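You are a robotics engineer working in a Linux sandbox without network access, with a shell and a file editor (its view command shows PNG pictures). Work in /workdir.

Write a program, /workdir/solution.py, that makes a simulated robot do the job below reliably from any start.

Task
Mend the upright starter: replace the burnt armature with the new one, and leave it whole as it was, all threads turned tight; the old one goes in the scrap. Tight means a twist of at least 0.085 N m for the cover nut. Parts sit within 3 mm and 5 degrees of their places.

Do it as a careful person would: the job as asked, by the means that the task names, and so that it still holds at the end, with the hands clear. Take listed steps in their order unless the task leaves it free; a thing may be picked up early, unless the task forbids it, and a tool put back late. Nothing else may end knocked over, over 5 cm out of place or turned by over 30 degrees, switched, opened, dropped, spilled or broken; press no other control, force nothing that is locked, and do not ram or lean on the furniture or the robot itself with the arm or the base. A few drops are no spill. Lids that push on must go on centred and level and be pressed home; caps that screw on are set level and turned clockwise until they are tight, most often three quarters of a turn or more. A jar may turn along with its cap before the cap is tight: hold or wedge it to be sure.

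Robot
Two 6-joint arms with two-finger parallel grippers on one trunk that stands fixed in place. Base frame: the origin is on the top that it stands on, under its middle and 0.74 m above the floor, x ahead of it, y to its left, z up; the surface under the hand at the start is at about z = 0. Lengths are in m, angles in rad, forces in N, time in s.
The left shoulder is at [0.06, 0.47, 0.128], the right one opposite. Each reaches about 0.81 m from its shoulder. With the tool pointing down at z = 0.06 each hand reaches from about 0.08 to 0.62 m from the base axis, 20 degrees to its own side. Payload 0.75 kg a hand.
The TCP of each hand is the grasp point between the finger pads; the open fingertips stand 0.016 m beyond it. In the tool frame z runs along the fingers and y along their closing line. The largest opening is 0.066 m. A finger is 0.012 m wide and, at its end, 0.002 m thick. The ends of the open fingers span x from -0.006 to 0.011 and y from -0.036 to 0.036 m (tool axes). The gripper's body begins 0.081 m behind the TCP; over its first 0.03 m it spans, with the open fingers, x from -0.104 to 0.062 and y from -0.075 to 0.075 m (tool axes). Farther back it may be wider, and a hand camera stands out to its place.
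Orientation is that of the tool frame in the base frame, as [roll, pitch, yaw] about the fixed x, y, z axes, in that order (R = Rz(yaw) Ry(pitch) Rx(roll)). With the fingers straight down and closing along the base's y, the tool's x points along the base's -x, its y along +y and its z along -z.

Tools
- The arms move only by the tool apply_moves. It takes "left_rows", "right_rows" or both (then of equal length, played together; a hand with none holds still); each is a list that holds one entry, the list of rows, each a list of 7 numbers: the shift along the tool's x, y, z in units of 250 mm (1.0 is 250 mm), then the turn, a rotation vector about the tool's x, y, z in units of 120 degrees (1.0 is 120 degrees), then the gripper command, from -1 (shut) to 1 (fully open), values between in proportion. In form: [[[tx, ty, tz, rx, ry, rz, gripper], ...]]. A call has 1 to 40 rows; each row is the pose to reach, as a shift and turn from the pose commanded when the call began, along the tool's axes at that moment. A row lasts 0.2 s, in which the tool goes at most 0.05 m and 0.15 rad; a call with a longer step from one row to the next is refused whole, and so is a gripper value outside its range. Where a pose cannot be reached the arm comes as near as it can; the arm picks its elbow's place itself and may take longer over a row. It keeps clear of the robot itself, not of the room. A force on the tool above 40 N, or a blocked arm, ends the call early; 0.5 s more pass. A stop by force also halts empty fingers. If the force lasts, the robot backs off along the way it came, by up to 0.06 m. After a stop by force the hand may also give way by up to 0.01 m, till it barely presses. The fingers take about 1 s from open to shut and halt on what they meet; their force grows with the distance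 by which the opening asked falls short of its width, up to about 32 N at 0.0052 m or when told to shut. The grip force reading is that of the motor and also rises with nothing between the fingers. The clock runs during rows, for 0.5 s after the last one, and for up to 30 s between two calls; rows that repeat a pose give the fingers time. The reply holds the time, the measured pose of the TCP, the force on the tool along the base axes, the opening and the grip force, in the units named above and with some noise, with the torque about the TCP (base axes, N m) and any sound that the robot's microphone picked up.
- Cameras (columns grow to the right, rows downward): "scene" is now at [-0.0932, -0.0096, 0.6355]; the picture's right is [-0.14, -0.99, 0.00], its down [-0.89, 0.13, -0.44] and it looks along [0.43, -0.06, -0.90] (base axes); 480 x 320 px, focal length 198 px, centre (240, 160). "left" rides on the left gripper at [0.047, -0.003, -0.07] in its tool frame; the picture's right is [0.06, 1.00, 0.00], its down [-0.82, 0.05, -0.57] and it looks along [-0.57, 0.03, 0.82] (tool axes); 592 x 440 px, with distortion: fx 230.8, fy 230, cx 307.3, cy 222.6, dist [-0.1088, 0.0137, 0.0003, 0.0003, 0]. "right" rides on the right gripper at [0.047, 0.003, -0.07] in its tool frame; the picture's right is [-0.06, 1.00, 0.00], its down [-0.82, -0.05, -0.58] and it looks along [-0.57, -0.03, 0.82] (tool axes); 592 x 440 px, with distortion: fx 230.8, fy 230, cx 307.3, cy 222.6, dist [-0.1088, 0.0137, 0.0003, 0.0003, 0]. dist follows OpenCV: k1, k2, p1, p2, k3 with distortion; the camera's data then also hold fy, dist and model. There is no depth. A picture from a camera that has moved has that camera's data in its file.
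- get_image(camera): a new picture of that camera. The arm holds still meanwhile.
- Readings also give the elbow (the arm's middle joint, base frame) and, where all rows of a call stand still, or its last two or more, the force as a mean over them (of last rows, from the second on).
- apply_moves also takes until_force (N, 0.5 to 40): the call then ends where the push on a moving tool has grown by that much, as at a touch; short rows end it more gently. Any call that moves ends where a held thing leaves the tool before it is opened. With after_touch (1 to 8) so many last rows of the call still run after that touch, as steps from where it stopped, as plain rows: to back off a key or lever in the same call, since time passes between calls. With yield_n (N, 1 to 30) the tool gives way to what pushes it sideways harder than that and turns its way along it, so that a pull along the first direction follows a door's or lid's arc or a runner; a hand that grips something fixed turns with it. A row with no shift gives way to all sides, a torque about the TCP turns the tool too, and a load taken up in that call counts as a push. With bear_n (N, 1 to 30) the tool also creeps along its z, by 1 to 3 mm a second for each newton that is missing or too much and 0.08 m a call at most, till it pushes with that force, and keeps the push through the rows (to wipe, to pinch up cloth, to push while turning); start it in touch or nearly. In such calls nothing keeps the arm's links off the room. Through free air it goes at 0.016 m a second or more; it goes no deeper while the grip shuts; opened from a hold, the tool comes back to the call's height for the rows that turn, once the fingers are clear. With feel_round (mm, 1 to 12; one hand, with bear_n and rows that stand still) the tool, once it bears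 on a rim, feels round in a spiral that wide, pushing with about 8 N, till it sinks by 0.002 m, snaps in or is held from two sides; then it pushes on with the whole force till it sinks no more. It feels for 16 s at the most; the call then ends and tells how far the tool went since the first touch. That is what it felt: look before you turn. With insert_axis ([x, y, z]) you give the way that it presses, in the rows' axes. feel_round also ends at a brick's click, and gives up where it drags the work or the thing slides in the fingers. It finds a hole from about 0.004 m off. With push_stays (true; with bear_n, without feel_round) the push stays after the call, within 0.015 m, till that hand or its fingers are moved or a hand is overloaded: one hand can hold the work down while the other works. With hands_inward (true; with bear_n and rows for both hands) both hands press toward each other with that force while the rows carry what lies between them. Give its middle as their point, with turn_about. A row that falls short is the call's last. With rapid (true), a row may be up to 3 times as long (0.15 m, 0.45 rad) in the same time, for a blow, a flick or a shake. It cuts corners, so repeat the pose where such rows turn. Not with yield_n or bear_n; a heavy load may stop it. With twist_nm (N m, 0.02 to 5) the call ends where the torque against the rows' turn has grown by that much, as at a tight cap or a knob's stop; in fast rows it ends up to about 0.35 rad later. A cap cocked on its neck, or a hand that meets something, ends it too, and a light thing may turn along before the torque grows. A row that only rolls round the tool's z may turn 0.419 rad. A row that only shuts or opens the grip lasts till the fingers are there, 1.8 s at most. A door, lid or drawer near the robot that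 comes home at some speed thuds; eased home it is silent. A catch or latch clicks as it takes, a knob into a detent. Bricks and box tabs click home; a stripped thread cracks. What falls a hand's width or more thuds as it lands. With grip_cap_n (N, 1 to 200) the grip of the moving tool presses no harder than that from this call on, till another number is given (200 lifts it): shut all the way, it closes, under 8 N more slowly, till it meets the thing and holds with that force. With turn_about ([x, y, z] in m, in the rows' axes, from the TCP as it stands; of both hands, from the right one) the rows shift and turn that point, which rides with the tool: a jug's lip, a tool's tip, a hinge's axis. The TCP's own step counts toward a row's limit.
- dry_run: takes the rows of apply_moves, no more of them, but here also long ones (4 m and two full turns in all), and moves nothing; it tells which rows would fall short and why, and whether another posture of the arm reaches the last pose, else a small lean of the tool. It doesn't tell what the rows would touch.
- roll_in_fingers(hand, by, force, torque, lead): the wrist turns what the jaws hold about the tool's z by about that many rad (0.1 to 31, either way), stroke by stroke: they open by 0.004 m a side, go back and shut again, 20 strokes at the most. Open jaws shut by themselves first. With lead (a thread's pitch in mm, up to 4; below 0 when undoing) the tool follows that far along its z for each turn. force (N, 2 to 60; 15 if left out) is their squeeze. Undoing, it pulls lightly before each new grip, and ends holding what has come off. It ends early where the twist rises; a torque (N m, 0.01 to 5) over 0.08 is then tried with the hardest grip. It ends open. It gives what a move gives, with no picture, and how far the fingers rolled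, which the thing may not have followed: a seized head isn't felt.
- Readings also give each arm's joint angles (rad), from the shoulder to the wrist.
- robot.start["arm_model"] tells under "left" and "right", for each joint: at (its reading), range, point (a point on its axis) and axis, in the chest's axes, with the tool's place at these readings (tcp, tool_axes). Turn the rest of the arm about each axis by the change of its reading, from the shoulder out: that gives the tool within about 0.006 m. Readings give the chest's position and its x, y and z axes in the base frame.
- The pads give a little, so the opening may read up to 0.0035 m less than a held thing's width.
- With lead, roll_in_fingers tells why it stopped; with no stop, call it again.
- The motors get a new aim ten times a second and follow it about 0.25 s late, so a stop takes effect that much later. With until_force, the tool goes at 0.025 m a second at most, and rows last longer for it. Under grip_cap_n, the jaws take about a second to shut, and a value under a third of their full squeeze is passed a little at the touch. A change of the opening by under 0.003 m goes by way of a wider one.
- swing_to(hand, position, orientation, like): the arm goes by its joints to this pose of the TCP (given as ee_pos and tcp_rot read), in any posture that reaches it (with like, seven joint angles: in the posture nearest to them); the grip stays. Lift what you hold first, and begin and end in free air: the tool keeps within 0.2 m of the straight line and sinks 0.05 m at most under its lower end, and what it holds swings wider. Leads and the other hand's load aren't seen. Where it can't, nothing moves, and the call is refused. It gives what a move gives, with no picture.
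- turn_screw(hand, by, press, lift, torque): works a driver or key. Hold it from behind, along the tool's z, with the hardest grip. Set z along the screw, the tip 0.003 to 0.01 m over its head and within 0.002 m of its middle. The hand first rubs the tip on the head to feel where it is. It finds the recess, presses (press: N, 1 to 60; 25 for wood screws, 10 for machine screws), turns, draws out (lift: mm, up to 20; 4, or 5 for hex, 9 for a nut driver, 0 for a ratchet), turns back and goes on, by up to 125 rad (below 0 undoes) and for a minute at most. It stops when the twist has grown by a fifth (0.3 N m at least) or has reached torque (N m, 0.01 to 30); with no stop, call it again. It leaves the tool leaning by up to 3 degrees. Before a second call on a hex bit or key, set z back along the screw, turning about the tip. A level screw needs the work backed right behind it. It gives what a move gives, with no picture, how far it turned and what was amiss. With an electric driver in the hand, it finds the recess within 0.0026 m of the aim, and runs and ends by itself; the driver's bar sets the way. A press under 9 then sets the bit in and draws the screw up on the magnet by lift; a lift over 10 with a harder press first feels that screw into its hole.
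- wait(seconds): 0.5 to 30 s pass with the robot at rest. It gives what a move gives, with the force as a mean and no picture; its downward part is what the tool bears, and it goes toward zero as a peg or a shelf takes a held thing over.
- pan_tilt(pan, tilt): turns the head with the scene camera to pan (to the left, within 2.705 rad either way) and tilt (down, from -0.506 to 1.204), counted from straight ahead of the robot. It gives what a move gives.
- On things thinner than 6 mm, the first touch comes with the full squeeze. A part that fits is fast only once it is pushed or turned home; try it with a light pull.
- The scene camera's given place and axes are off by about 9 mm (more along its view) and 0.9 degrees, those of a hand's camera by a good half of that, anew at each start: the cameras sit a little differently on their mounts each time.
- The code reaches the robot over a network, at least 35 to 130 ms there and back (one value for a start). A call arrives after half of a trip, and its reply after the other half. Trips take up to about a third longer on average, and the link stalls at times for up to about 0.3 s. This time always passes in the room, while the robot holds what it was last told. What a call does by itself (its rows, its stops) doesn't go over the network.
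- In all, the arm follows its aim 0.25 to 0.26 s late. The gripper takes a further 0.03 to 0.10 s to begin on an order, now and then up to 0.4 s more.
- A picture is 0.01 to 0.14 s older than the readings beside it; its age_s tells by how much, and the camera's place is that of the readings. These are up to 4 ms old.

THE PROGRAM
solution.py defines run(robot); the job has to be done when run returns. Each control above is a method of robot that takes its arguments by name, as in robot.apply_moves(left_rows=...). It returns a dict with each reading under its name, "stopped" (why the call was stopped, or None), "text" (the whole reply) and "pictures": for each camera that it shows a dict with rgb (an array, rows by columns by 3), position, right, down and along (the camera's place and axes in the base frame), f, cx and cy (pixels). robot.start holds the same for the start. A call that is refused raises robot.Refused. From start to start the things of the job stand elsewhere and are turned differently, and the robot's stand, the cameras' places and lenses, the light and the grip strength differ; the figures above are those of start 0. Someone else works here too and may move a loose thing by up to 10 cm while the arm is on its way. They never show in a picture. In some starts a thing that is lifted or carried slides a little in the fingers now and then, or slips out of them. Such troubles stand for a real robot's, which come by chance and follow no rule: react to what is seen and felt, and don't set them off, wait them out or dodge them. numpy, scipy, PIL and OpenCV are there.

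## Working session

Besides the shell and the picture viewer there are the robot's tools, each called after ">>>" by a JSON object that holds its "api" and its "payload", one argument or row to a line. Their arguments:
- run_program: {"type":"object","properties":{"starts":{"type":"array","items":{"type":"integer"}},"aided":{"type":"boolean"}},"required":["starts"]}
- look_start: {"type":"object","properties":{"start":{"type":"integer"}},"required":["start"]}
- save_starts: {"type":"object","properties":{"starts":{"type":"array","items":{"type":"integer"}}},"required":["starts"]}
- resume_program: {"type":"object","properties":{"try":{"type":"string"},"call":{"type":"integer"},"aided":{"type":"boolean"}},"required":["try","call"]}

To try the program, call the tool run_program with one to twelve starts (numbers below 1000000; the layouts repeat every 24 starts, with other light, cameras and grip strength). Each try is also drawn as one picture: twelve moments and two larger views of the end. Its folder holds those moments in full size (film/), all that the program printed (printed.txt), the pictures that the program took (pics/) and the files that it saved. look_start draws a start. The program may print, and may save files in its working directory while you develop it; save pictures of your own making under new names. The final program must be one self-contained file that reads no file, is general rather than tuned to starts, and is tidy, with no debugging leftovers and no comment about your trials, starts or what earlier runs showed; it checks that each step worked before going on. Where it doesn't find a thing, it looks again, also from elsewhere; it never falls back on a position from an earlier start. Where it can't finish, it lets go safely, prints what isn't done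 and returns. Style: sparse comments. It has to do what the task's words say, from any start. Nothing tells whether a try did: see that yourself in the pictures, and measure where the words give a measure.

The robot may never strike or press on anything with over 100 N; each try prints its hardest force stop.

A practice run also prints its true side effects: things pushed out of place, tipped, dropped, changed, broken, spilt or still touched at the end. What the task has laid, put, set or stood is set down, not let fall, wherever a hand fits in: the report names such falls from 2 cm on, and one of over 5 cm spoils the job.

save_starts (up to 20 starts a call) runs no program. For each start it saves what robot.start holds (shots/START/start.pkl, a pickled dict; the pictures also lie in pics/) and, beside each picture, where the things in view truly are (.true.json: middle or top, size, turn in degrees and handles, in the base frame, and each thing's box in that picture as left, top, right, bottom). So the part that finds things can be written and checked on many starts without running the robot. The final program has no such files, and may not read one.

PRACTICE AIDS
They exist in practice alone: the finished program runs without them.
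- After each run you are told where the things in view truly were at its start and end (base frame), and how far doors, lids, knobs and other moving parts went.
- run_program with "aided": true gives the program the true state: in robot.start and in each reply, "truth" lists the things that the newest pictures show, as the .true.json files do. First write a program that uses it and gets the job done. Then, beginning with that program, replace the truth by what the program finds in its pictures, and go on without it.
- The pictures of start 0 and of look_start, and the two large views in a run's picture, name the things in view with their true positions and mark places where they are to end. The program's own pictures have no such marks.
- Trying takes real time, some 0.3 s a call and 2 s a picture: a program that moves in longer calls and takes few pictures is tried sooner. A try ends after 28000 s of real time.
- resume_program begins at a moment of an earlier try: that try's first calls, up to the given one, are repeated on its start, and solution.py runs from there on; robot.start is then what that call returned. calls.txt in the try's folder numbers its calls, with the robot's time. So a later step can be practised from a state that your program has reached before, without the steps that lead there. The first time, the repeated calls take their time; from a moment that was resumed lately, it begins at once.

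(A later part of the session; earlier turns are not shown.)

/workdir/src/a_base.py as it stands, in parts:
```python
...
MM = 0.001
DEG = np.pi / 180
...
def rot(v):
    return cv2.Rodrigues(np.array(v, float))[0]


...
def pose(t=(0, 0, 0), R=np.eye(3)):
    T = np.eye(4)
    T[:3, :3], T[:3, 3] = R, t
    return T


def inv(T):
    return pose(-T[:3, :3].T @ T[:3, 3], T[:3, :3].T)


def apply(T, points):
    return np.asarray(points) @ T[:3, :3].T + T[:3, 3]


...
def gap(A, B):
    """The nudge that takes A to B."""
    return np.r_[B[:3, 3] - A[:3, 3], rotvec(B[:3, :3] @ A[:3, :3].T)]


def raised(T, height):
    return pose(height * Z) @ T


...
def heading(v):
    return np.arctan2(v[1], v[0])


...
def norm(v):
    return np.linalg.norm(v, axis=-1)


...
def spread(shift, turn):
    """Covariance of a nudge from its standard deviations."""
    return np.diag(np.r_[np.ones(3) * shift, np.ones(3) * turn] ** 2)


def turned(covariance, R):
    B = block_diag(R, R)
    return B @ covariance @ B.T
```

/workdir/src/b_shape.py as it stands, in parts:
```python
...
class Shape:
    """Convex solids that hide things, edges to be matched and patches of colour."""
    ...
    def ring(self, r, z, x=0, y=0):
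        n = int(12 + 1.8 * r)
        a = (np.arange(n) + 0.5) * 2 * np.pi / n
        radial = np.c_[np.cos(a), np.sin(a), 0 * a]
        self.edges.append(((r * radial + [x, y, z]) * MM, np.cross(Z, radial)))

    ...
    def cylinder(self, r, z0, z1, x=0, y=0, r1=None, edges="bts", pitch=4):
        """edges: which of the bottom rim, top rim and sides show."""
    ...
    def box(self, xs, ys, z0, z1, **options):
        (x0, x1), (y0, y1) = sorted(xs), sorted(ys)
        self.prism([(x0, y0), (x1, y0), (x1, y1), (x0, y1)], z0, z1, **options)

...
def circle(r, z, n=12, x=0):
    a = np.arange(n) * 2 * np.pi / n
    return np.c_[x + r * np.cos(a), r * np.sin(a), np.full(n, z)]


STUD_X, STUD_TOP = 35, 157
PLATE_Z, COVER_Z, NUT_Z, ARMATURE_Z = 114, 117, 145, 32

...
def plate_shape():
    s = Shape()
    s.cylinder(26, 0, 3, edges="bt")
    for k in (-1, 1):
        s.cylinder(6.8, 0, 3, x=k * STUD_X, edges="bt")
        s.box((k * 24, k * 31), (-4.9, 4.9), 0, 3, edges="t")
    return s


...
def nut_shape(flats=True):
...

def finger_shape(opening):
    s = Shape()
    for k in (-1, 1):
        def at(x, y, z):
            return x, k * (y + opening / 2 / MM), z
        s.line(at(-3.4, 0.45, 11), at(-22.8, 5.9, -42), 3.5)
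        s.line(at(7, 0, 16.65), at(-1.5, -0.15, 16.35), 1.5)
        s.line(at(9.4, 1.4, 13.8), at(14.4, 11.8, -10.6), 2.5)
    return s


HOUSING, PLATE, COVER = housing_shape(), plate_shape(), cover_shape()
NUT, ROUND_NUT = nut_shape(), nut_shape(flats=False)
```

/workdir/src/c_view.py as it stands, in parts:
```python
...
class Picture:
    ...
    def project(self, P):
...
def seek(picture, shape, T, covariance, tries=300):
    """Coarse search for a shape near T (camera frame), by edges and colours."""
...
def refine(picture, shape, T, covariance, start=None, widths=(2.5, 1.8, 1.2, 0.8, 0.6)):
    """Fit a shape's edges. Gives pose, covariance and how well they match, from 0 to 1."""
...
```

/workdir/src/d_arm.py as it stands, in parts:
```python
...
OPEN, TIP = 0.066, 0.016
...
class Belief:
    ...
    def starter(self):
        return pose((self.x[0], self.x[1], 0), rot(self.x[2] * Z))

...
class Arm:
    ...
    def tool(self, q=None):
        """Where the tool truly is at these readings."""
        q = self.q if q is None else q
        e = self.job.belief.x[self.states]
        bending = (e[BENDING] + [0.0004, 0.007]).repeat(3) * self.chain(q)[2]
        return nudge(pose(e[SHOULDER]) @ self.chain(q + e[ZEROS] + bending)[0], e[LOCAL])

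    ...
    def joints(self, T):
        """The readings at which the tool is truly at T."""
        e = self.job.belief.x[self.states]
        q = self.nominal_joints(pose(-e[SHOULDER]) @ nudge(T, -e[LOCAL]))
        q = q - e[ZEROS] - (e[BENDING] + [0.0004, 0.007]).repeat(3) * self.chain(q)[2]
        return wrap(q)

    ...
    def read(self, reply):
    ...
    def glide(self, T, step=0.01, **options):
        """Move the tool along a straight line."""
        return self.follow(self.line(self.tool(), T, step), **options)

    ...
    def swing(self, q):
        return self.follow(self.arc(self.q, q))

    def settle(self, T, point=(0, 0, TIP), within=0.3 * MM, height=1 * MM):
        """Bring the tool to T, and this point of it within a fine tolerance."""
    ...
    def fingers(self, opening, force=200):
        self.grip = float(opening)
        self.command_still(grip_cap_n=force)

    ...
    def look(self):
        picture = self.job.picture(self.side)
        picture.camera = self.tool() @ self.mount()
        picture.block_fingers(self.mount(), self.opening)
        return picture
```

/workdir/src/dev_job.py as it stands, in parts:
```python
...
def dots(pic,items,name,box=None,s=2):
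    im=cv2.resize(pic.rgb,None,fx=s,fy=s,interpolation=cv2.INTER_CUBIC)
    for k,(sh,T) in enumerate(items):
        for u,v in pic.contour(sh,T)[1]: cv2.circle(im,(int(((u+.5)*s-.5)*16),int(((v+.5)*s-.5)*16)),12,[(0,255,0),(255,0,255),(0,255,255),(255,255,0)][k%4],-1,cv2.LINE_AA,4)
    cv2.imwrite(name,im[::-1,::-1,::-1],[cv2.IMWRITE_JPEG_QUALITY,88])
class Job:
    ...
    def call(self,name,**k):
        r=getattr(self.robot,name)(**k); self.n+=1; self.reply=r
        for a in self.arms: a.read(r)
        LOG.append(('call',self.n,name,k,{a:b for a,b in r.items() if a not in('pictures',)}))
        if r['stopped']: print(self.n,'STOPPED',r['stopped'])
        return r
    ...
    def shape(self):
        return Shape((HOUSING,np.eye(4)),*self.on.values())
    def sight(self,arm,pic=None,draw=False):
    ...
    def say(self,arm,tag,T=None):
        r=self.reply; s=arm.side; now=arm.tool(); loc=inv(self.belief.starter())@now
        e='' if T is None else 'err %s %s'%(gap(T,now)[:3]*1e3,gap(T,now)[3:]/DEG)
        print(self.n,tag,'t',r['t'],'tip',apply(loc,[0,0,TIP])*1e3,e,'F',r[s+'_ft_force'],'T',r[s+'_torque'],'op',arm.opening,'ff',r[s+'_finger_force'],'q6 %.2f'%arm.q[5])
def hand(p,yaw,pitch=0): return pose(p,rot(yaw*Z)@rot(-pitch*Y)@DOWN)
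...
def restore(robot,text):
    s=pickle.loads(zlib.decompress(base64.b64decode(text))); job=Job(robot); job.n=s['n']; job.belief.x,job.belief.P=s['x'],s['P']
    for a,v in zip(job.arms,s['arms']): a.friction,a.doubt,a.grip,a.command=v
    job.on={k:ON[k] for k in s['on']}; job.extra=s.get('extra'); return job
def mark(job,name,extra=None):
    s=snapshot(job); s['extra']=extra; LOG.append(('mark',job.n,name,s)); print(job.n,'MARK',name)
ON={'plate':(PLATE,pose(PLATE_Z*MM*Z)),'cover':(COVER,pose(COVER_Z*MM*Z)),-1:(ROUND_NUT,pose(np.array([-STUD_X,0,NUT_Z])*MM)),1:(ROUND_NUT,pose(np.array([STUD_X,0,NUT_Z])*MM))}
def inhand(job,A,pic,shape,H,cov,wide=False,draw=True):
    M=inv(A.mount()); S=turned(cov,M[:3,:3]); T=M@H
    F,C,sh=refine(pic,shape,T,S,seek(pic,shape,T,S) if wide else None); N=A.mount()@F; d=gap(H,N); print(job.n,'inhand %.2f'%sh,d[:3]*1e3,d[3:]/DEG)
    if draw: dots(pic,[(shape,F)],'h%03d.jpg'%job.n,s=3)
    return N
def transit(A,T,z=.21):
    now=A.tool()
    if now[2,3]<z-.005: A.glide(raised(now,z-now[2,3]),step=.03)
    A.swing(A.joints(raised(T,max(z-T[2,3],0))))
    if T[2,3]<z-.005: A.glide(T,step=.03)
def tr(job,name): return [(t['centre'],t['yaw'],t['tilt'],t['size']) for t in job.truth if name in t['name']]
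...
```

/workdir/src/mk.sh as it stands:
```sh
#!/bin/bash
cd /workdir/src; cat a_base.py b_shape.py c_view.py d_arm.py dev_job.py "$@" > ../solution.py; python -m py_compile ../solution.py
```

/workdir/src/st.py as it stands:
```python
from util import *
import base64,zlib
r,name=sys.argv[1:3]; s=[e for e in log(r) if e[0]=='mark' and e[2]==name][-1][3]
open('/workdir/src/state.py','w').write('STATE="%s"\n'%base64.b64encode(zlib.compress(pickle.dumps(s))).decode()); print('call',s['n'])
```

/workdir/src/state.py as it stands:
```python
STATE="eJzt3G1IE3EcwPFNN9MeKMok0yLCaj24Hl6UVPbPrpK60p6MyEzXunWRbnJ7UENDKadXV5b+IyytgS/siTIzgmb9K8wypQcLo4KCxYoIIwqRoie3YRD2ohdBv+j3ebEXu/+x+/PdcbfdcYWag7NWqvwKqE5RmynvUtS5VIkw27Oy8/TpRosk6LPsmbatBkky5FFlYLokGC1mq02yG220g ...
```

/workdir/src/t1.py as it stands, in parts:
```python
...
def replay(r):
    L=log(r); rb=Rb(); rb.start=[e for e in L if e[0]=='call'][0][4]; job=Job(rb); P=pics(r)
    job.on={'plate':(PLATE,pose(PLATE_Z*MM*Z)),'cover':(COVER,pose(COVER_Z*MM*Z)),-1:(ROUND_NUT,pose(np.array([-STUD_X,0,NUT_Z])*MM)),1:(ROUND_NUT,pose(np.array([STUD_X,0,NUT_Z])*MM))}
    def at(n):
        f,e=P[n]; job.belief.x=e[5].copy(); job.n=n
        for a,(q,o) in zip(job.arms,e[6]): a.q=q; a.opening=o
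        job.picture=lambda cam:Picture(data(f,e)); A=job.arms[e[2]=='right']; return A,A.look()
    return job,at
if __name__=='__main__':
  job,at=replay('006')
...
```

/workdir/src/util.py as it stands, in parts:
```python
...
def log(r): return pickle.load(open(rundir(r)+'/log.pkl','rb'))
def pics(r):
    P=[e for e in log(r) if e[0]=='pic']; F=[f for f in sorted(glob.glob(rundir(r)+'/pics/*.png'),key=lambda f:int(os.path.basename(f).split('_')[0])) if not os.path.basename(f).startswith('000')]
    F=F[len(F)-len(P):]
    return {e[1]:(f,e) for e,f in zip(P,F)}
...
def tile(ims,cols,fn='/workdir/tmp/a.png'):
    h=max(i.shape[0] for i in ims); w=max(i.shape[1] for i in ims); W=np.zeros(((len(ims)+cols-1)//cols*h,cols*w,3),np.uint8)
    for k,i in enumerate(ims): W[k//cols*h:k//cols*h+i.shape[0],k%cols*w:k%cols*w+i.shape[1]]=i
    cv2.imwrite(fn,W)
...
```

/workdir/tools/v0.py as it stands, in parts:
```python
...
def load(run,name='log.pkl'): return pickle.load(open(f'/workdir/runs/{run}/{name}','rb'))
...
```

View /workdir/tmp/a.png

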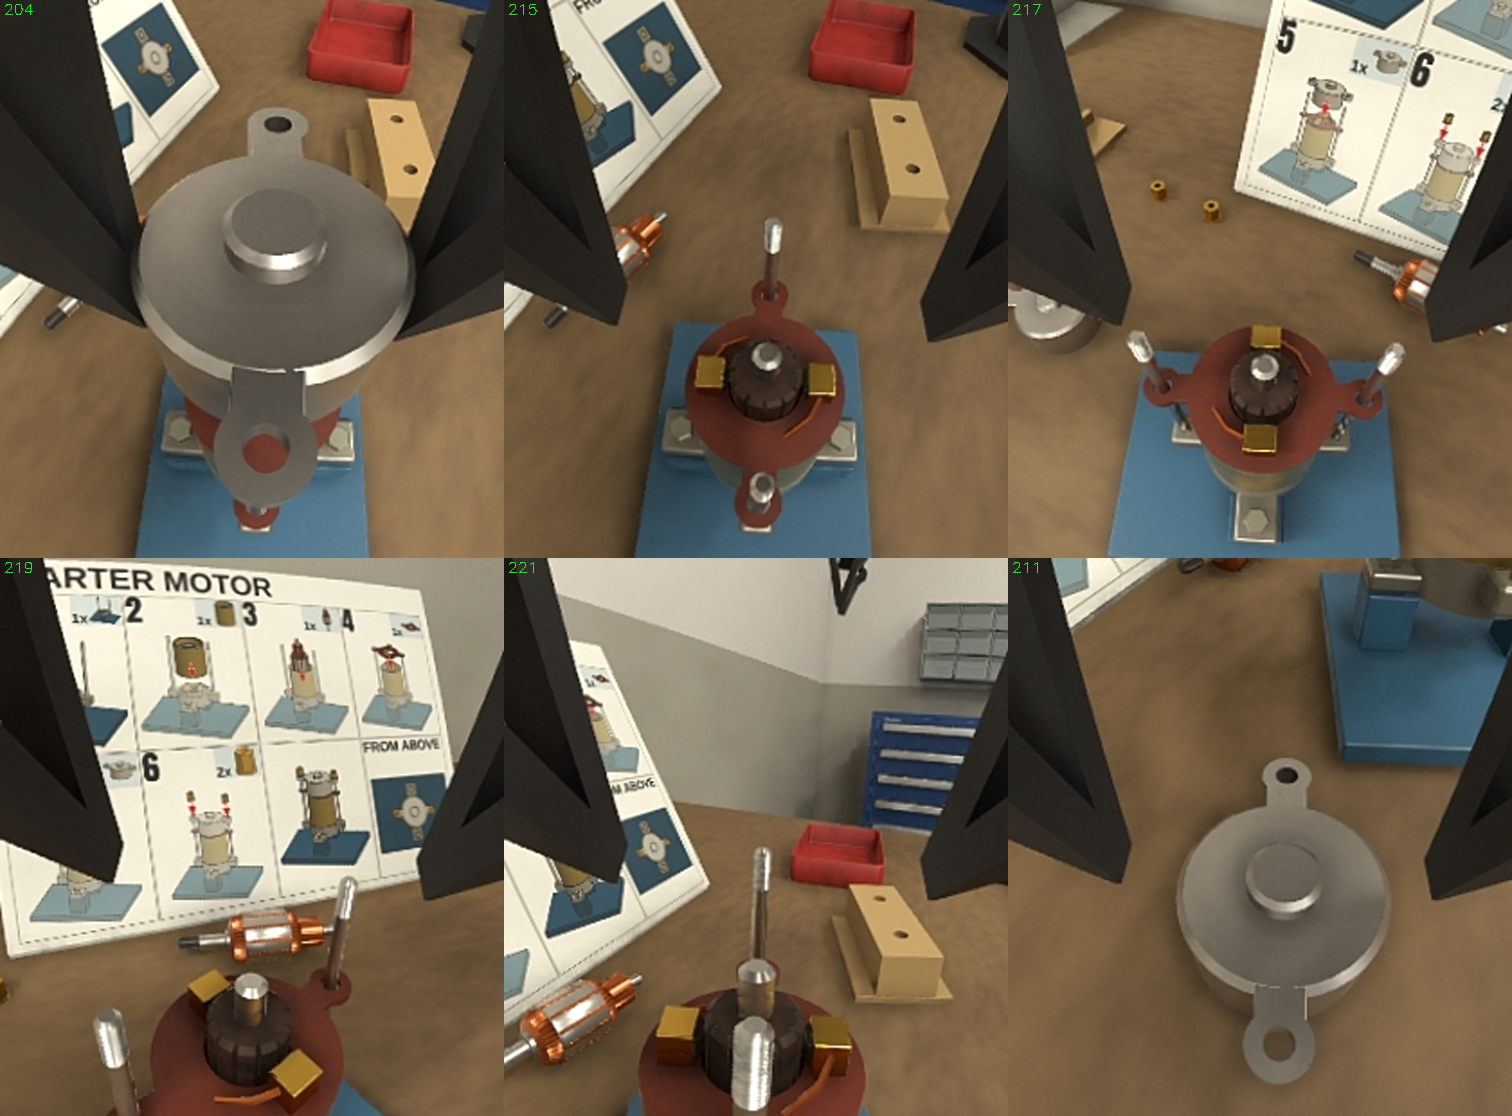

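```bash
cd /workdir/src; tail -2 ../runs/009_start0/calls.txt; cat > t2.py <<'E'
from t1 import *
def rect(pic,T,u,v,o,ur,vr,s=8):
    a=np.arange(ur[0],ur[1],1/s); b=np.arange(vr[1],vr[0],-1/s); P=(np.array(o)+a[None,:,None]*u+b[:,None,None]*v)*MM
    im=cv2.remap(pic.rgb[...,::-1].copy(),pic.project(apply(T,P)).astype(np.float32),None,cv2.INTER_CUBIC); im=(255*(im/255)**.75).astype(np.uint8)
    for x in range(-100,130,10):
        X_=int((x-ur[0])*s); Y_=int((vr[1]-x)*s); cv2.putText(im,str(x),(X_+2,10),0,.35,(0,255,0)); cv2.putText(im,str(x),(0,Y_-2),0,.35,(0,255,0))
    for x in range(-100,130,5):
        for y in range(-100,170,5): cv2.circle(im,(int((x-ur[0])*s),int((vr[1]-y)*s)),1+(x%10==0 and y%10==0),(0,255,0),-1)
    return im
if __name__=='__main__':
  job,at=replay('009'); job.on={'plate':ON['plate']}; ims=[]
  for n,z in((215,126),(217,126),(217,117)):
    A,pic=at(n); T=inv(pic.camera)@job.belief.starter(); T,C,sh=refine(pic,job.shape(),T,spread(1*MM,.3*DEG)); ims.append(rect(pic,T,X,Y,(0,0,z),(-45,45),(-30,30),5.5))
  L=pickle.load(open('/workdir/runs/004_start0/log.pkl','rb')); pic=Picture(L[-1][1]['pictures']['left'])
  s=Shape(); s.cylinder(4.5,0,30,edges='bs',pitch=2); s.cylinder(18,42,75,edges='s',pitch=2); s.cylinder(11,84,103,edges='ts',pitch=2); s.cylinder(4,103,114,edges='ts',pitch=2)
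  W=pose((.35,.058,.018),rot(80*DEG*Z)@rot(np.pi/2*Y)); best=[]
  for f in (0,np.pi):
    T=inv(pic.camera)@W@pose(R=rot(f*X))@pose(-.057*Z); S=spread(8*MM,3*DEG); F=seek(pic,s,T,S); F,C,sh=refine(pic,s,T,S,F); best.append((sh,F)); print(sh)
  F=max(best,key=lambda b:b[0])[1]; e=inv(F)[:3,3]; e[2]=0; e/=norm(e)
  tile([np.hstack(ims),rect(pic,F,Z,np.cross(e,Z),(0,0,0),(-8,122),(-24,24),11)],1)
E
python t2.py
```

```text
220 406.5 s apply_moves
221 406.6 s get_image
0.5044545148962587
0.6142177517472416
```

View /workdir/tmp/a.png

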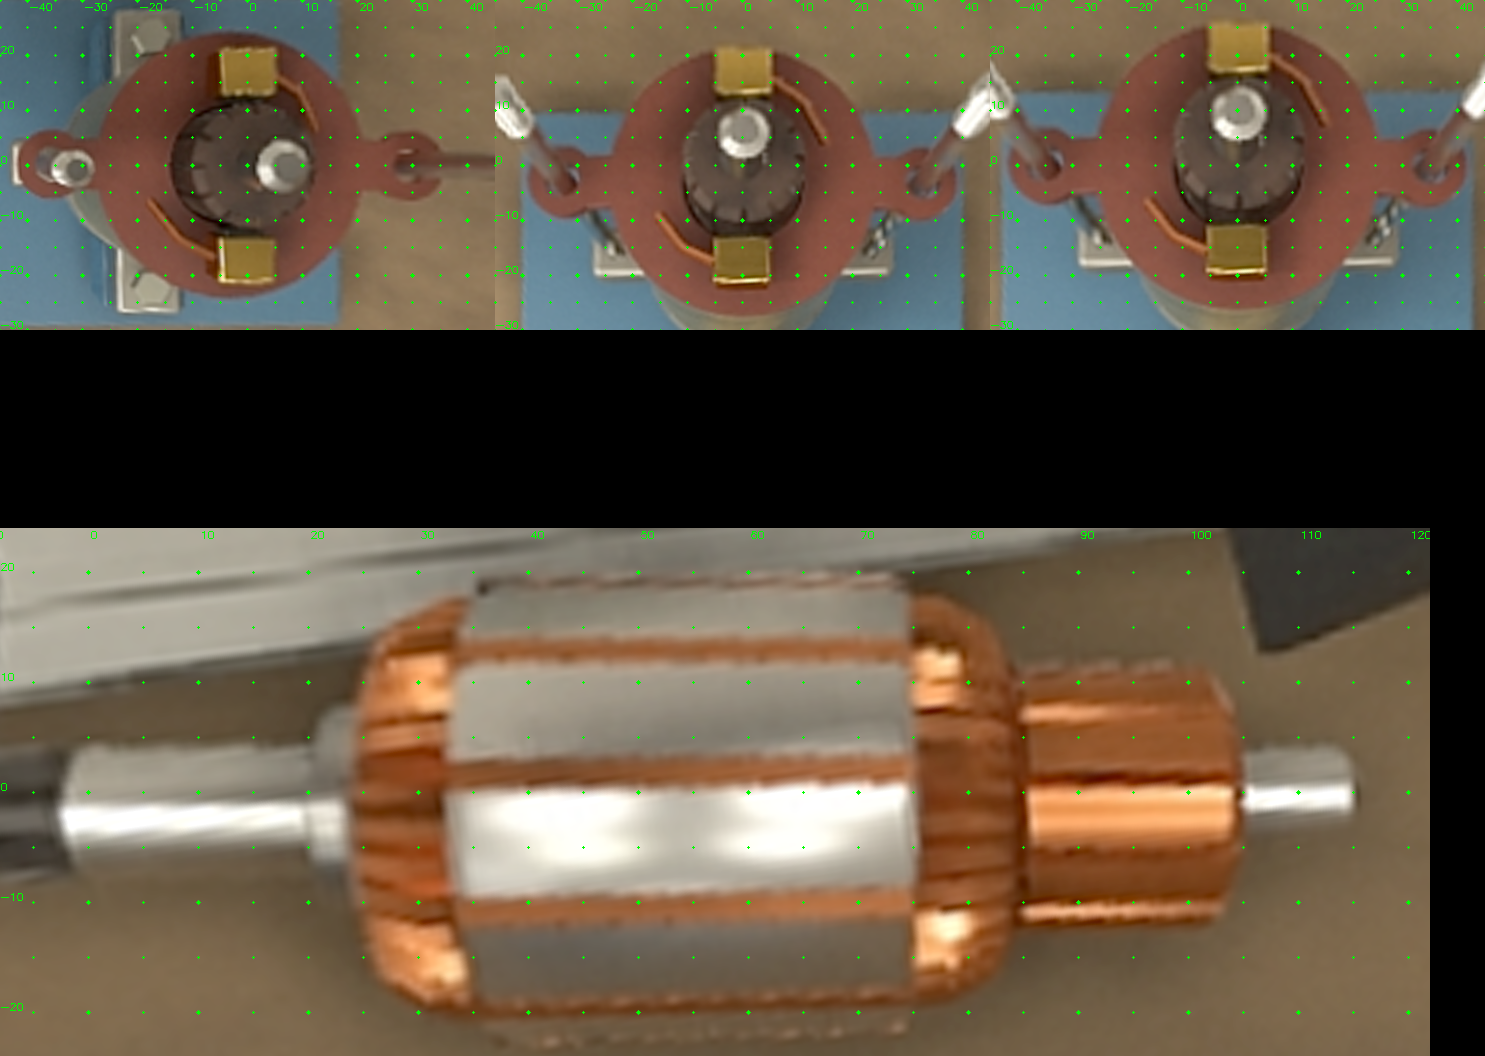

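```bash
cd /workdir/src; python st.py 009 looked; python - <<'E'
s=open('b_shape.py').read()
s=s.replace('''    s.cylinder(26, 0, 3, edges="bt")
    for k in (-1, 1):
''','''    s.cylinder(26, 0, 3, edges="bt")
    s.ring(12.5, 3)
    for k in (-1, 1):
        s.box((-5, 5), (k * 13, k * 21.4), 3, 12, edges="t", pitch=2.5)
''')
s=s.replace("NUT_Z, ARMATURE_Z = 114, 117, 145, 32","NUT_Z, ARMATURE_Z = 114, 117, 145, 28")
s=s.replace('''def finger_shape''','''def armature_shape():
    s = Shape()
    s.cylinder(5, 0, 12, pitch=3)
    s.cylinder(5, 12, 30, edges="s", pitch=3)
    s.cylinder(12, 34, 43, r1=18, edges="")
    s.cylinder(18.2, 43, 78.5, pitch=3)
    s.cylinder(18, 78.5, 87, r1=12, edges="")
    s.cylinder(10.5, 87, 103, edges="ts", pitch=2.5)
    s.cylinder(3.8, 103, 113.5, edges="ts", pitch=2.5)
    return s


def finger_shape''').replace("NUT, ROUND_NUT = nut_shape(), nut_shape(flats=False)","NUT, ROUND_NUT, ARMATURE = nut_shape(), nut_shape(flats=False), armature_shape()")
open('b_shape.py','w').write(s)
s=open('dev_job.py').read()
s+='''
ON['armature']=(ARMATURE,pose(ARMATURE_Z*MM*Z))
def put(job,A,T,tag,opening):
    transit(A,raised(T,.008),z=T[2,3]+.19); A.glide(raised(T,-.002),step=.003,free=False); job.say(A,tag,T); A.fingers(opening); A.glide(raised(A.tool(),.03)); A.look()
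'''
open('dev_job.py','w').write(s)
E
cat > e5.py <<'E'
def main(robot):
    job=restore(robot,STATE); A=job.arms[0]; job.on['armature']=ON['armature']; A.fingers(.056)
    S=job.belief.starter(); T=S@hand((.003,0,.119+TIP),0); A.swing(A.joints(raised(T,.05))); job.sight(A,draw=True)
    S=job.belief.starter(); T=S@hand((.003,0,.119+TIP),0); A.glide(raised(T,.012)); A.glide(T,step=.004); A.settle(T,within=.8*MM); A.fingers(0); job.say(A,'plate gripped',T); A.look()
    U=A.tool(); H=inv(U)@S@pose(PLATE_Z*MM*Z); del job.on['plate']
    for z in (.01,.03,.055): A.glide(raised(U,z),step=.004,free=False); job.say(A,'lift',raised(U,z))
    pic=A.look(); print(tr(job,'brush'),tr(job,'burnt'),tr(job,'can')); H=inhand(job,A,pic,PLATE,H,spread(1*MM,2*DEG))
    put(job,A,pose((.12,.25,.004),rot(-1.3*Z))@inv(H),'plate put',.056); print(tr(job,'brush'))
    A.fingers(.04); T=S@hand((.003,0,.119+TIP),0); transit(A,raised(T,.04)); job.sight(A,draw=True); mark(job,'plate off')
    A.glide(T,step=.006); A.settle(T,within=.8*MM); A.fingers(0); job.say(A,'arm gripped',T); A.look()
    U=A.tool(); H=inv(U)@S@pose(ARMATURE_Z*MM*Z); del job.on['armature']
    for z in (.01,.04,.095): A.glide(raised(U,z),step=.006,free=False); job.say(A,'lift',raised(U,z))
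    print(job.call('wait',seconds=1.5)['left_mean force']); A.look(); print(tr(job,'burnt'),tr(job,'can'))
    A.glide(S@pose((0,.06,0))@inv(S)@raised(U,.1),step=.02); job.sight(A,draw=True); A.glide(S@pose((.045,.06,0))@inv(S)@raised(U,.1),step=.02); job.sight(A,draw=True)
    def tell(tag): print(job.n,tag,'tip',(inv(S)@A.tool()@H)[:3,3]*1e3,'F',A.force,'T',job.reply['left_torque'],'op',A.opening)
    at=lambda d,z,tilt=0:S@pose(np.r_[d,z+ARMATURE_Z]*MM,rot(tilt*DEG*X))@inv(H)
    A.glide(at([0,0],100),step=.02)
    for d,tilt in (([0,0],0),([2.5,0],0),([0,0],3),([0,4],0)):
        A.glide(at(d,65,tilt),step=.01,free=False); tell('above %s %s'%(d,tilt))
        for z in (40,20,-2): A.glide(at(d,z,tilt),step=.005,free=False,relax=False); tell('   down %d'%z)
        A.glide(raised(A.tool(),.06),step=.01,free=False)
    A.glide(at([0,0],-2),step=.006,free=False); tell('home'); A.fingers(.045); A.glide(raised(A.tool(),.06)); A.look(); print(tr(job,'burnt'),tr(job,'can')); mark(job,'old back')
    u=np.array([np.cos(260*DEG),np.sin(260*DEG),0]); c=np.array([.35,.058,.0182]); W=pose(c-.057*u,np.c_[np.cross(Z,u),Z,u]); yaw=260*DEG
    for p,pitch in ((c+.05*Z,.0),(c+.04*Z+.04*u,0)):
        transit(A,hand(p+.016*Z,yaw,pitch)); pic=A.look(); T=inv(pic.camera)@W; C=turned(spread([3*MM,3*MM,1*MM],[.5*DEG,.5*DEG,3*DEG]),pic.camera[:3,:3].T)
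        F,C,sh=refine(pic,ARMATURE,T,C,seek(pic,ARMATURE,T,C)); W=pic.camera@F; print('armature',sh,W[:3,3],W[:3,2]); dots(pic,[(ARMATURE,F)],'a%d.jpg'%job.n)
    g=apply(W,[0,0,.097]); T=hand(g+(TIP-.007)*Z+.003*u,heading(W[:3,2])); A.glide(T,step=.006); A.settle(T,within=.8*MM); mark(job,'at new',(W,T))
    A.fingers(0,force=5); job.say(A,'new gripped',T); A.look()
    for a in (20,45,70,90):
        A.glide(pose(.097*(np.sin(a*DEG)*Z*.85+(np.cos(a*DEG)-1)*u))@T,step=.008,free=False); A.look(); print(a,tr(job,'new'),A.opening,job.reply['left_finger_force'])
    A.glide(raised(A.tool(),.02)); job.call('wait',seconds=2); A.look(); print(tr(job,'new'))
    A.fingers(0); A.look(); print(tr(job,'new'),A.opening); mark(job,'hung')
E
./mk.sh state.py e5.py
```

```text
call 221
```

>>> {"api": "resume_program", "payload": {
  "try": "009_start0",
  "call": 221,
  "aided": true
}}

```text
start 0: the program ran to its end; ended at 580 s after 103 calls; force stops 9, the hardest at 46 N; side effects: none; picture: runs/010_start0/film.png
truly, at the start (base frame, m): starter housing middle [0.208, 0.123, 0.079], turned -69.0 degrees; starter can middle [0.208, 0.123, 0.086], turned -69.0 degrees; new armature middle [0.35, 0.058, 0.018], turned 170.0 degrees; brush plate middle [0.208, 0.123, 0.118], turned -69.0 degrees; starter end cover middle [0.208, 0.123, 0.134], turned -69.0 degrees; cover nut middle [0.196, 0.155, 0.152], turned -69.0 degrees; cover nut middle [0.221, 0.09, 0.152], turned -69.0 degrees; scrap top [0.275, -0.336, 0.004], turned -81.0 degrees; armature block middle [0.193, -0.132, 0.02], turned -69.0 degrees; starter leaflet middle [0.48, 0.024, 0.133], turned -89.0 degrees; pressure plate middle [0.363, 0.435, 0.032], turned -80.0 degrees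; steel plate middle [0.223, 0.435, 0.021], turned -94.0 degrees; scrap tray middle [0.275, -0.336, 0.018], turned -81.0 degrees; ribbed plate rest middle [0.293, 0.505, 0.01], turned -90.0 degrees
truly, at the end (base frame, m): starter housing middle [0.208, 0.123, 0.079], turned -69.0 degrees; starter can middle [0.229, 0.135, 0.083], turned -70.0 degrees; new armature middle [0.36, 0.197, 0.018], turned -25.0 degrees; brush plate middle [-0.011, 0.237, 0.008], turned -140.0 degrees; starter end cover middle [0.233, 0.283, 0.017], turned -70.0 degrees; burnt armature middle [-0.025, 0.067, 0.018], turned 64.0 degrees; scrap top [0.275, -0.336, 0.004], turned -81.0 degrees; starter leaflet middle [0.515, 0.019, 0.133], turned -96.0 degrees; armature block middle [0.193, -0.132, 0.02], turned -69.0 degrees; pressure plate middle [0.363, 0.435, 0.032], turned -80.0 degrees; steel plate middle [0.223, 0.435, 0.021], turned -94.0 degrees; scrap tray middle [0.275, -0.336, 0.018], turned -81.0 degrees; ribbed plate rest middle [0.293, 0.505, 0.01], turned -90.0 degrees
he readings are from after the stop); the commanded pose is now the measured one
281    down -2 tip [ 12.65 -15.1   57.39] F [ 0.1 -0.9  9.9] T [0.09, 0.13, 0.0] op 0.0072
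283 above [0, 0] 3 tip [-3.62 -9.91 80.48] F [-2.2  0.4 -6. ] T [-0.46, 0.32, -0.04] op 0.0075
284    down 40 tip [ -1.52 -10.02  61.09] F [  0.9 -11.1   4.3] T [-0.03, 0.41, -0.11] op 0.0072
285    down 20 tip [ 7.92 -9.18 57.34] F [-1.3 -3.4 30.5] T [0.25, 0.43, -0.16] op 0.0075
286 STOPPED stopped in row 6 (left hand): the force on the tool passed its limit at 43 N (the readings are from after the stop); the commanded pose is now the measured one
287    down -2 tip [ 13.77 -11.51  57.37] F [0.5 0.2 9. ] T [0.12, 0.06, -0.03] op 0.0072
289 above [0, 4] 0 tip [-3.33 -4.45 79.98] F [-2.1 -1.9 -4.4] T [-0.36, 0.02, 0.07] op 0.0075
290    down 40 tip [-3.31 -3.8  59.37] F [ 0.9 -9.8  2.9] T [-0.11, 0.23, -0.08] op 0.0072
291    down 20 tip [-0.42 -3.1  56.34] F [-2.   0.4 19.5] T [0.39, 0.25, -0.04] op 0.0072
292 STOPPED stopped in row 5 (left hand): the force on the tool passed its limit at 42 N (the readings are from after the stop); the commanded pose is now the measured one
293    down -2 tip [ 0.86 -4.74 56.22] F [ 1.1 -0.7  9.6] T [0.1, 0.03, -0.07] op 0.0072
295 STOPPED stopped in row 13 (left hand): the force on the tool passed its limit at 44 N (the readings are from after the stop); the commanded pose is now the measured one
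296 home tip [ 7.06 -5.21 62.57] F [-1.5  2.   7.5] T [0.14, 0.06, 0.01] op 0.0072
[([-0.025, 0.067, 0.018], 64.0, 90, [0.037, 0.037, 0.114])] [([0.229, 0.135, 0.083], -70.0, 36, [0.052, 0.052, 0.056])]
299 MARK old back
armature 0.5739052903253283 [0.36 0.12 0.02] [-0.15 -0.99 -0.  ]
armature 0.5183368292900691 [0.36 0.12 0.02] [-0.15 -0.99 -0.01]
308 MARK at new
309 new gripped t 563.8 tip [149.88  86.91   7.49] err [-0.13 -0.38  0.42] [ 0.15 -0.41  0.  ] F [-4.1, 7.6, -0.3] T [-0.12, -0.15, 0.01] op 0.0209 ff 5.9 q6 -0.69
20 [([0.351, 0.062, 0.027], -158.0, 66, [0.037, 0.037, 0.114])] 0.0206 6.2
45 [([0.352, 0.08, 0.043], -142.0, 44, [0.037, 0.037, 0.114])] 0.0203 5.6
70 [([0.358, 0.104, 0.054], -134.0, 22, [0.037, 0.037, 0.114])] 0.02 4.1
317 STOPPED stopped in row 8 (left hand): the held thing left the tool; the commanded pose is now the measured one
90 [([0.333, 0.21, 0.018], -25.0, 90, [0.037, 0.037, 0.114])] 0.0 15.8
[([0.36, 0.197, 0.018], -25.0, 90, [0.037, 0.037, 0.114])]
[([0.36, 0.197, 0.018], -25.0, 90, [0.037, 0.037, 0.114])] 0.0
324 MARK hung
```

```bash
cd /workdir; head -44 runs/010_start0/printed.txt | cut -c1-210; python - <<'E'
import sys; sys.path.insert(0,'src')
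from util import *
print(list(pics('010')))
E
```

```text
224 sight l share 0.66 m 5.2 [-0.63  0.13  0.06] [-0.11  0.11 -0.19]
227 plate gripped t 416.8 tip [  2.66   0.11 119.28] err [-0.02  0.35  0.28] [ 0.01 -0.   -0.03] F [0.4, 1.0, 0.2] T [-0.17, -0.04, -0.01] op 0.0415 ff 31.5 q6 0.00
229 lift t 418.7 tip [  2.99   0.46 128.77] err [ 0.41 -0.14 -0.51] [-0.1  -0.13  0.02] F [1.5, -1.5, -1.0] T [0.09, 0.11, 0.02] op 0.0415 ff 32.0 q6 0.00
230 lift t 421.2 tip [  3.46   0.25 149.23] err [ 0.38 -0.61 -0.05] [-0.24 -0.17  0.  ] F [0.8, -3.7, 0.3] T [0.09, 0.09, 0.06] op 0.0415 ff 32.2 q6 0.00
231 lift t 423.8 tip [  2.05   0.14 173.8 ] err [-0.22  0.56 -0.48] [ 0.07 -0.04  0.  ] F [-2.1, 3.5, -1.7] T [0.08, 0.14, 0.03] op 0.0415 ff 31.3 q6 0.00
[([0.208, 0.124, 0.168], -69.0, 0, [0.084, 0.052, 0.016])] [([0.208, 0.123, 0.085], -69.0, 0, [0.037, 0.037, 0.114])] [([0.208, 0.123, 0.086], -68.0, 0, [0.052, 0.052, 0.056])]
232 inhand 0.57 [ 0.65 -0.06  4.25] [-0.51  1.19 -0.01]
235 STOPPED stopped in row 8 (left hand): the held thing left the tool; the commanded pose is now the measured one
237 plate put t 435.3 tip [-145.39  -32.65   10.93] err [ 0.69 -0.4  -2.66] [ 0.23 -0.01 -0.35] F [0.2, -4.2, -3.3] T [-0.12, -0.06, 0.06] op 0.0 ff 23.1 q6 0.00
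[([0.124, 0.25, 0.039], -76.0, 0, [0.084, 0.052, 0.016])]
245 sight l share 0.46 m 0.7 [-0.17  0.02  0.06] [-0.07  0.04 -0.02]
245 MARK plate off
252 STOPPED stopped in row 4 (left hand): the force on the tool passed its limit at 40 N (the readings are from after the stop); the commanded pose is now the measured one
255 STOPPED stopped in row 3 (left hand): the force on the tool passed its limit at 40 N (the readings are from after the stop); the commanded pose is now the measured one
257 arm gripped t 473.9 tip [  5.84   0.81 130.94] err [ 1.56 -1.78 11.93] [-1.95 -0.92  0.11] F [-0.8, 2.1, 18.2] T [0.47, 0.15, -0.02] op 0.0072 ff 31.8 q6 0.00
259 lift t 475.7 tip [  3.38   0.43 131.15] err [-1.17  1.9  -9.78] [0.85 0.38 0.22] F [-2.0, 4.8, 4.4] T [0.24, -0.01, 0.07] op 0.0072 ff 32.0 q6 0.01
260 lift t 478.4 tip [  4.09   0.43 153.48] err [ -0.78   0.95 -17.45] [1.92 0.82 0.14] F [0.5, -3.6, -0.5] T [0.25, 0.03, 0.06] op 0.0072 ff 31.9 q6 0.01
261 lift t 482.3 tip [  8.15   2.58 207.74] err [  2.69  -2.   -18.19] [1.84 0.68 0.28] F [0.4, -1.8, -1.9] T [-0.12, -0.04, -0.08] op 0.0072 ff 31.8 q6 0.00
[0.85, -0.25, -2.92]
[([0.213, 0.119, 0.162], -72.0, 1, [0.037, 0.037, 0.114])] [([0.208, 0.123, 0.086], -68.0, 0, [0.052, 0.052, 0.056])]
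265 sight l share 0.41 m 3.9 [-0.89  0.45  0.35] [-0.05  0.01 -0.05]
267 sight l share 0.37 m 2.1 [-0.46 -0.15 -0.22] [ 0.05 -0.12 -0.07]
269 above [0, 0] 0 tip [-3.17 -4.22 85.63] F [-2.   1.1 -0.3] T [0.0, 0.09, 0.01] op 0.0072
270 STOPPED stopped in row 6 (left hand): the force on the tool passed its limit at 40 N (the readings are from after the stop); the commanded pose is now the measured one
271    down 40 tip [ 6.6  -5.98 84.27] F [-1.4  2.7  7.1] T [0.15, -0.01, -0.03] op 0.0072
272 STOPPED stopped in row 6 (left hand): the force on the tool passed its limit at 41 N (the readings are from after the stop); the commanded pose is now the measured one
273    down 20 tip [11.82 -7.59 84.2 ] F [0.1 0.5 7.8] T [0.18, -0.01, -0.05] op 0.0072
274 STOPPED stopped in row 6 (left hand): the force on the tool passed its limit at 46 N (the readings are from after the stop); the commanded pose is now the measured one
275    down -2 tip [16.28 -8.04 84.03] F [ 0.1 -0.2  8.2] T [0.25, -0.01, 0.0] op 0.0072
277 above [2.5, 0] 0 tip [ -0.02 -11.45  83.95] F [-2.6  1.5 -4.1] T [-0.47, 0.4, -0.05] op 0.0075
278    down 40 tip [  1.11 -18.74  62.12] F [-2.6 -9.   4.7] T [-0.28, 0.58, 0.01] op 0.0075
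279    down 20 tip [  8.87 -12.27  57.54] F [-2.4 -2.7 30.3] T [0.21, 0.65, -0.15] op 0.0075
280 STOPPED stopped in row 6 (left hand): the force on the tool passed its limit at 44 N (the readings are from after the stop); the commanded pose is now the measured one
281    down -2 tip [ 12.65 -15.1   57.39] F [ 0.1 -0.9  9.9] T [0.09, 0.13, 0.0] op 0.0072
283 above [0, 0] 3 tip [-3.62 -9.91 80.48] F [-2.2  0.4 -6. ] T [-0.46, 0.32, -0.04] op 0.0075
284    down 40 tip [ -1.52 -10.02  61.09] F [  0.9 -11.1   4.3] T [-0.03, 0.41, -0.11] op 0.0072
285    down 20 tip [ 7.92 -9.18 57.34] F [-1.3 -3.4 30.5] T [0.25, 0.43, -0.16] op 0.0075
286 STOPPED stopped in row 6 (left hand): the force on the tool passed its limit at 43 N (the readings are from after the stop); the commanded pose is now the measured one
287    down -2 tip [ 13.77 -11.51  57.37] F [0.5 0.2 9. ] T [0.12, 0.06, -0.03] op 0.0072
289 above [0, 4] 0 tip [-3.33 -4.45 79.98] F [-2.1 -1.9 -4.4] T [-0.36, 0.02, 0.07] op 0.0075
290    down 40 tip [-3.31 -3.8  59.37] F [ 0.9 -9.8  2.9] T [-0.11, 0.23, -0.08] op 0.0072
291    down 20 tip [-0.42 -3.1  56.34] F [-2.   0.4 19.5] T [0.39, 0.25, -0.04] op 0.0072
292 STOPPED stopped in row 5 (left hand): the force on the tool passed its limit at 42 N (the readings are from after the stop); the commanded pose is now the measured one
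293    down -2 tip [ 0.86 -4.74 56.22] F [ 1.1 -0.7  9.6] T [0.1, 0.03, -0.07] op 0.0072
[224, 228, 232, 240, 245, 258, 263, 265, 267, 299, 302, 306, 310, 312, 314, 316, 319, 322, 324]
```

```bash
cd /workdir; python src/util.py 010 4 1.3 157,40,457,380 228 232 240 245 263 267 306 310 312 314 316 319 && ls tmp/a.png; python - <<'E'
import sys; sys.path.insert(0,'/workdir/src')
from util import *
import numpy as np
for e in log('010'):
    if e[0]=='call' and 231<=e[1]<=236: print(e[1],e[2],e[4]['t'],e[4]['left_ee_pos'],e[4]['left_opening'],len(e[3].get('left_rows',[[]])[0]))
E
```

```text
tmp/a.png
231 apply_moves 423.8 [0.2013, 0.1128, 0.1881] 0.0415 10
233 apply_moves 425.4 [0.2009, 0.1137, 0.2172] 0.0415 4
234 apply_moves 428.2 [0.1143, 0.2372, 0.2192] 0.0415 11
235 apply_moves 430.3 [0.1162, 0.243, 0.0677] 0.0 10
236 swing_to 431.1 [0.1163, 0.243, 0.0685] 0.0 0
```

View /workdir/tmp/a.png

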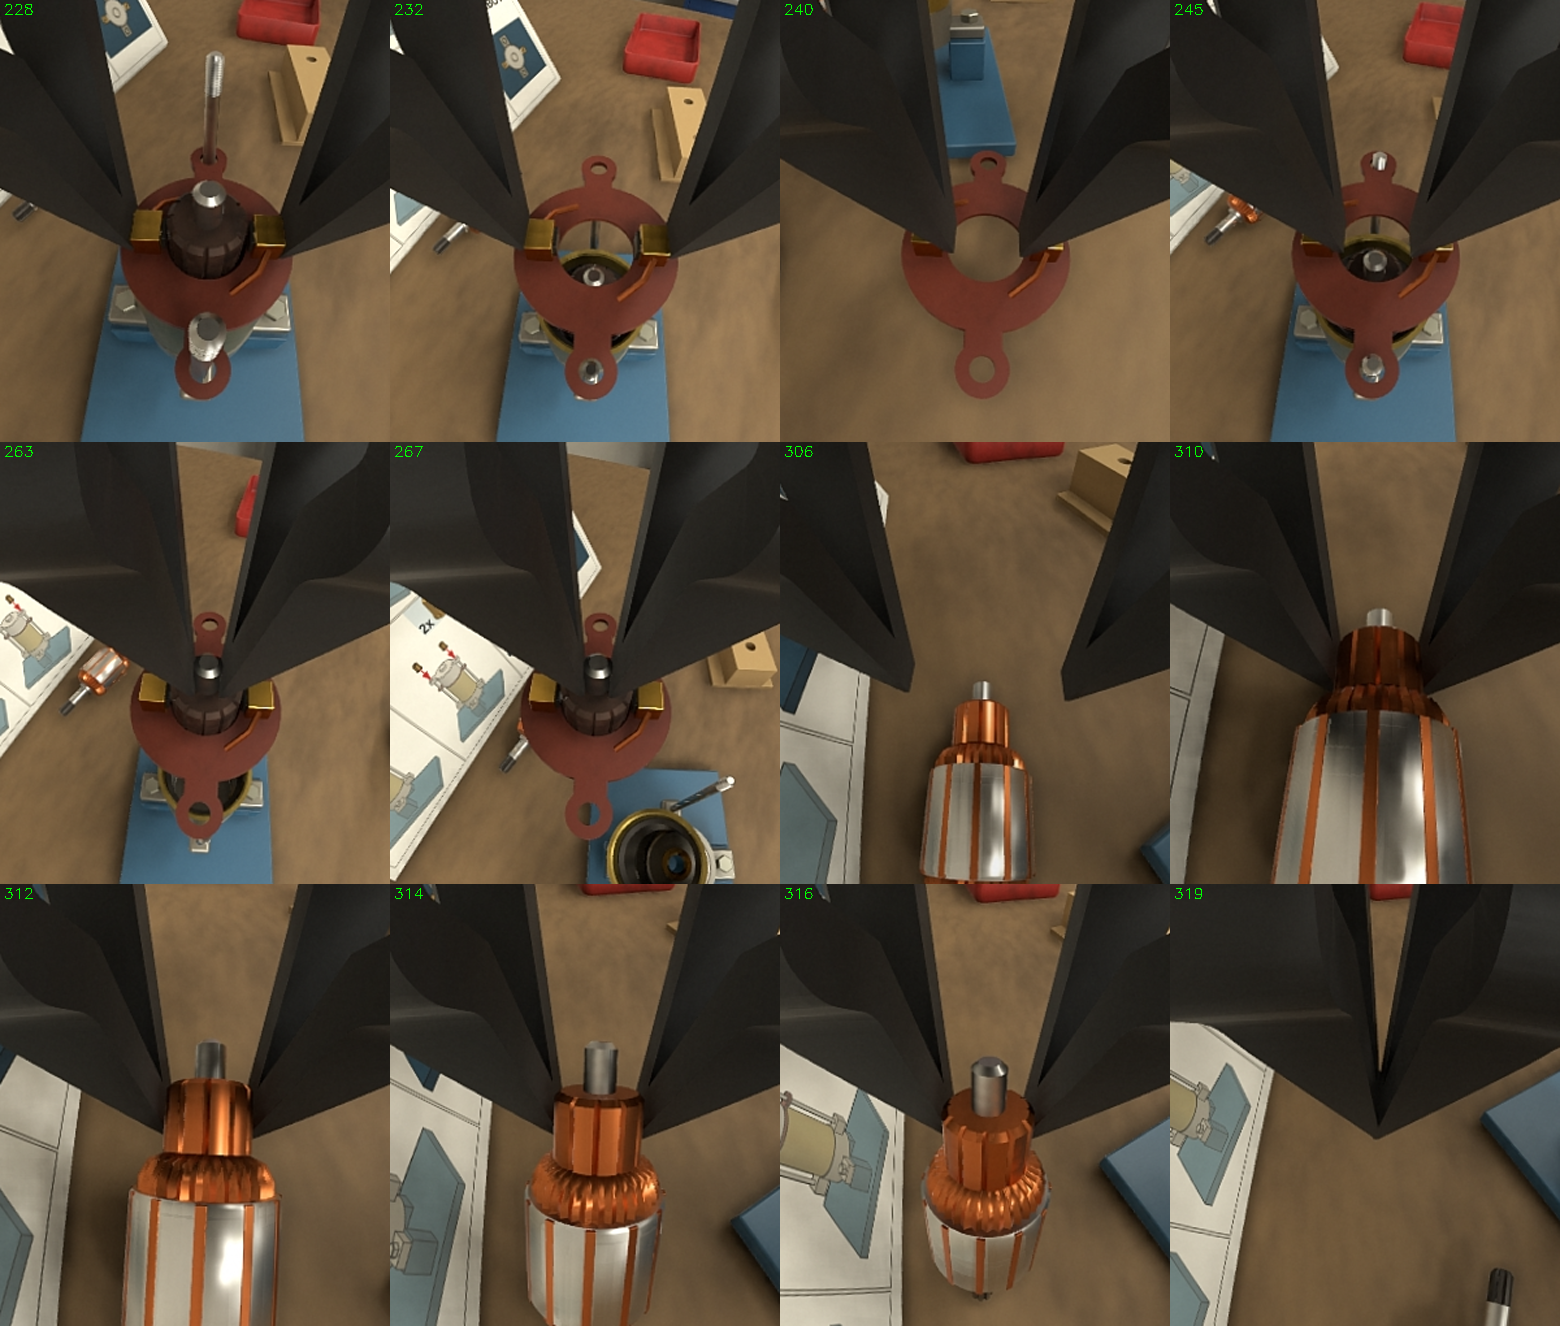

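```bash
cd /workdir/src; python - <<'E'
s=open('d_arm.py').read()
open('d_arm.py','w').write(s)
E
cat > e6.py <<'E'
def main(robot):
    job=restore(robot,STATE); A=job.arms[0]; job.on['armature']=ON['armature']; A.fingers(.056)
    S=job.belief.starter(); T=S@hand((.003,0,.119+TIP),0); A.swing(A.joints(raised(T,.05))); job.sight(A)
    S=job.belief.starter(); T=S@hand((.003,0,.118+TIP),0); A.glide(raised(T,.012)); A.glide(T,step=.004); A.settle(T,within=.8*MM); A.fingers(0); job.say(A,'plate gripped',T)
    U=A.tool(); H=inv(U)@S@pose(PLATE_Z*MM*Z); del job.on['plate']
    def check(tag):
        pic=A.look(); print(tag,'t',job.reply['t'],A.opening,A.force,end=' '); inhand(job,A,pic,PLATE,H,spread(2*MM,2*DEG),wide=True,draw=False)
    check('start'); job.call('wait',seconds=4); check('waited')
    for z in (.003,.008,.015,.03,.055): A.glide(raised(U,z),step=.004,free=False); check('lift %g'%z)
    for i in range(3): job.call('wait',seconds=3); check('waited')
    T=pose((.12,.25,.004),rot(-1.3*Z))@inv(H); transit(A,raised(T,.1)); check('moved'); A.glide(raised(T,.02),step=.02); check('low')
    if A.opening<.02: return
    A.glide(raised(T,-.002),step=.003,free=False); job.say(A,'put',T); A.fingers(.056); A.glide(raised(A.tool(),.03)); A.look(); print(tr(job,'brush'))
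    A.fingers(.04); T=S@hand((.003,0,.119+TIP),0); transit(A,raised(T,.04)); job.sight(A,draw=True); mark(job,'plate off')
    A.glide(T,step=.006); A.settle(T,within=.8*MM); A.fingers(0); job.say(A,'arm gripped',T); A.look()
    if not .017<A.opening<.023: return
    U=A.tool(); H=inv(U)@S@pose(ARMATURE_Z*MM*Z); del job.on['armature']
    for z in (.01,.04,.095): A.glide(raised(U,z),step=.006,free=False); job.say(A,'lift',raised(U,z))
    A.look(); print(tr(job,'burnt'),tr(job,'can'))
    A.glide(S@pose((.04,.04,0))@inv(S)@raised(U,.135),step=.02); job.sight(A,draw=True); A.glide(S@pose((.04,.0,0))@inv(S)@raised(U,.135),step=.02); job.sight(A,draw=True)
    def tell(tag): print(job.n,tag,'tip',(inv(S)@A.tool()@H)[:3,3]*1e3,'F',A.force,'T',job.reply['left_torque'],'op',A.opening)
    at=lambda d,z,tilt=0:S@pose(np.r_[d,z+ARMATURE_Z]*MM,rot(tilt*DEG*X))@inv(H)
    A.glide(at([0,0],130),step=.02); mark(job,'old out',H)
    for d,tilt in (([0,0],0),([2.5,0],0),([0,0],3),([0,4],0)):
        A.glide(at(d,65,tilt),step=.01,free=False); tell('above %s %s'%(d,tilt))
        for z in (52,42,32,22,10,-2):
            A.glide(at(d,z,tilt),step=.005,free=False,relax=False); tell('   down %d'%z)
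            if gap(at(d,z,tilt),A.tool())[2]>.004: break
        A.glide(raised(A.tool(),.02),step=.01,free=False)
E
./mk.sh state.py e6.py
```

```text
(no output)
```

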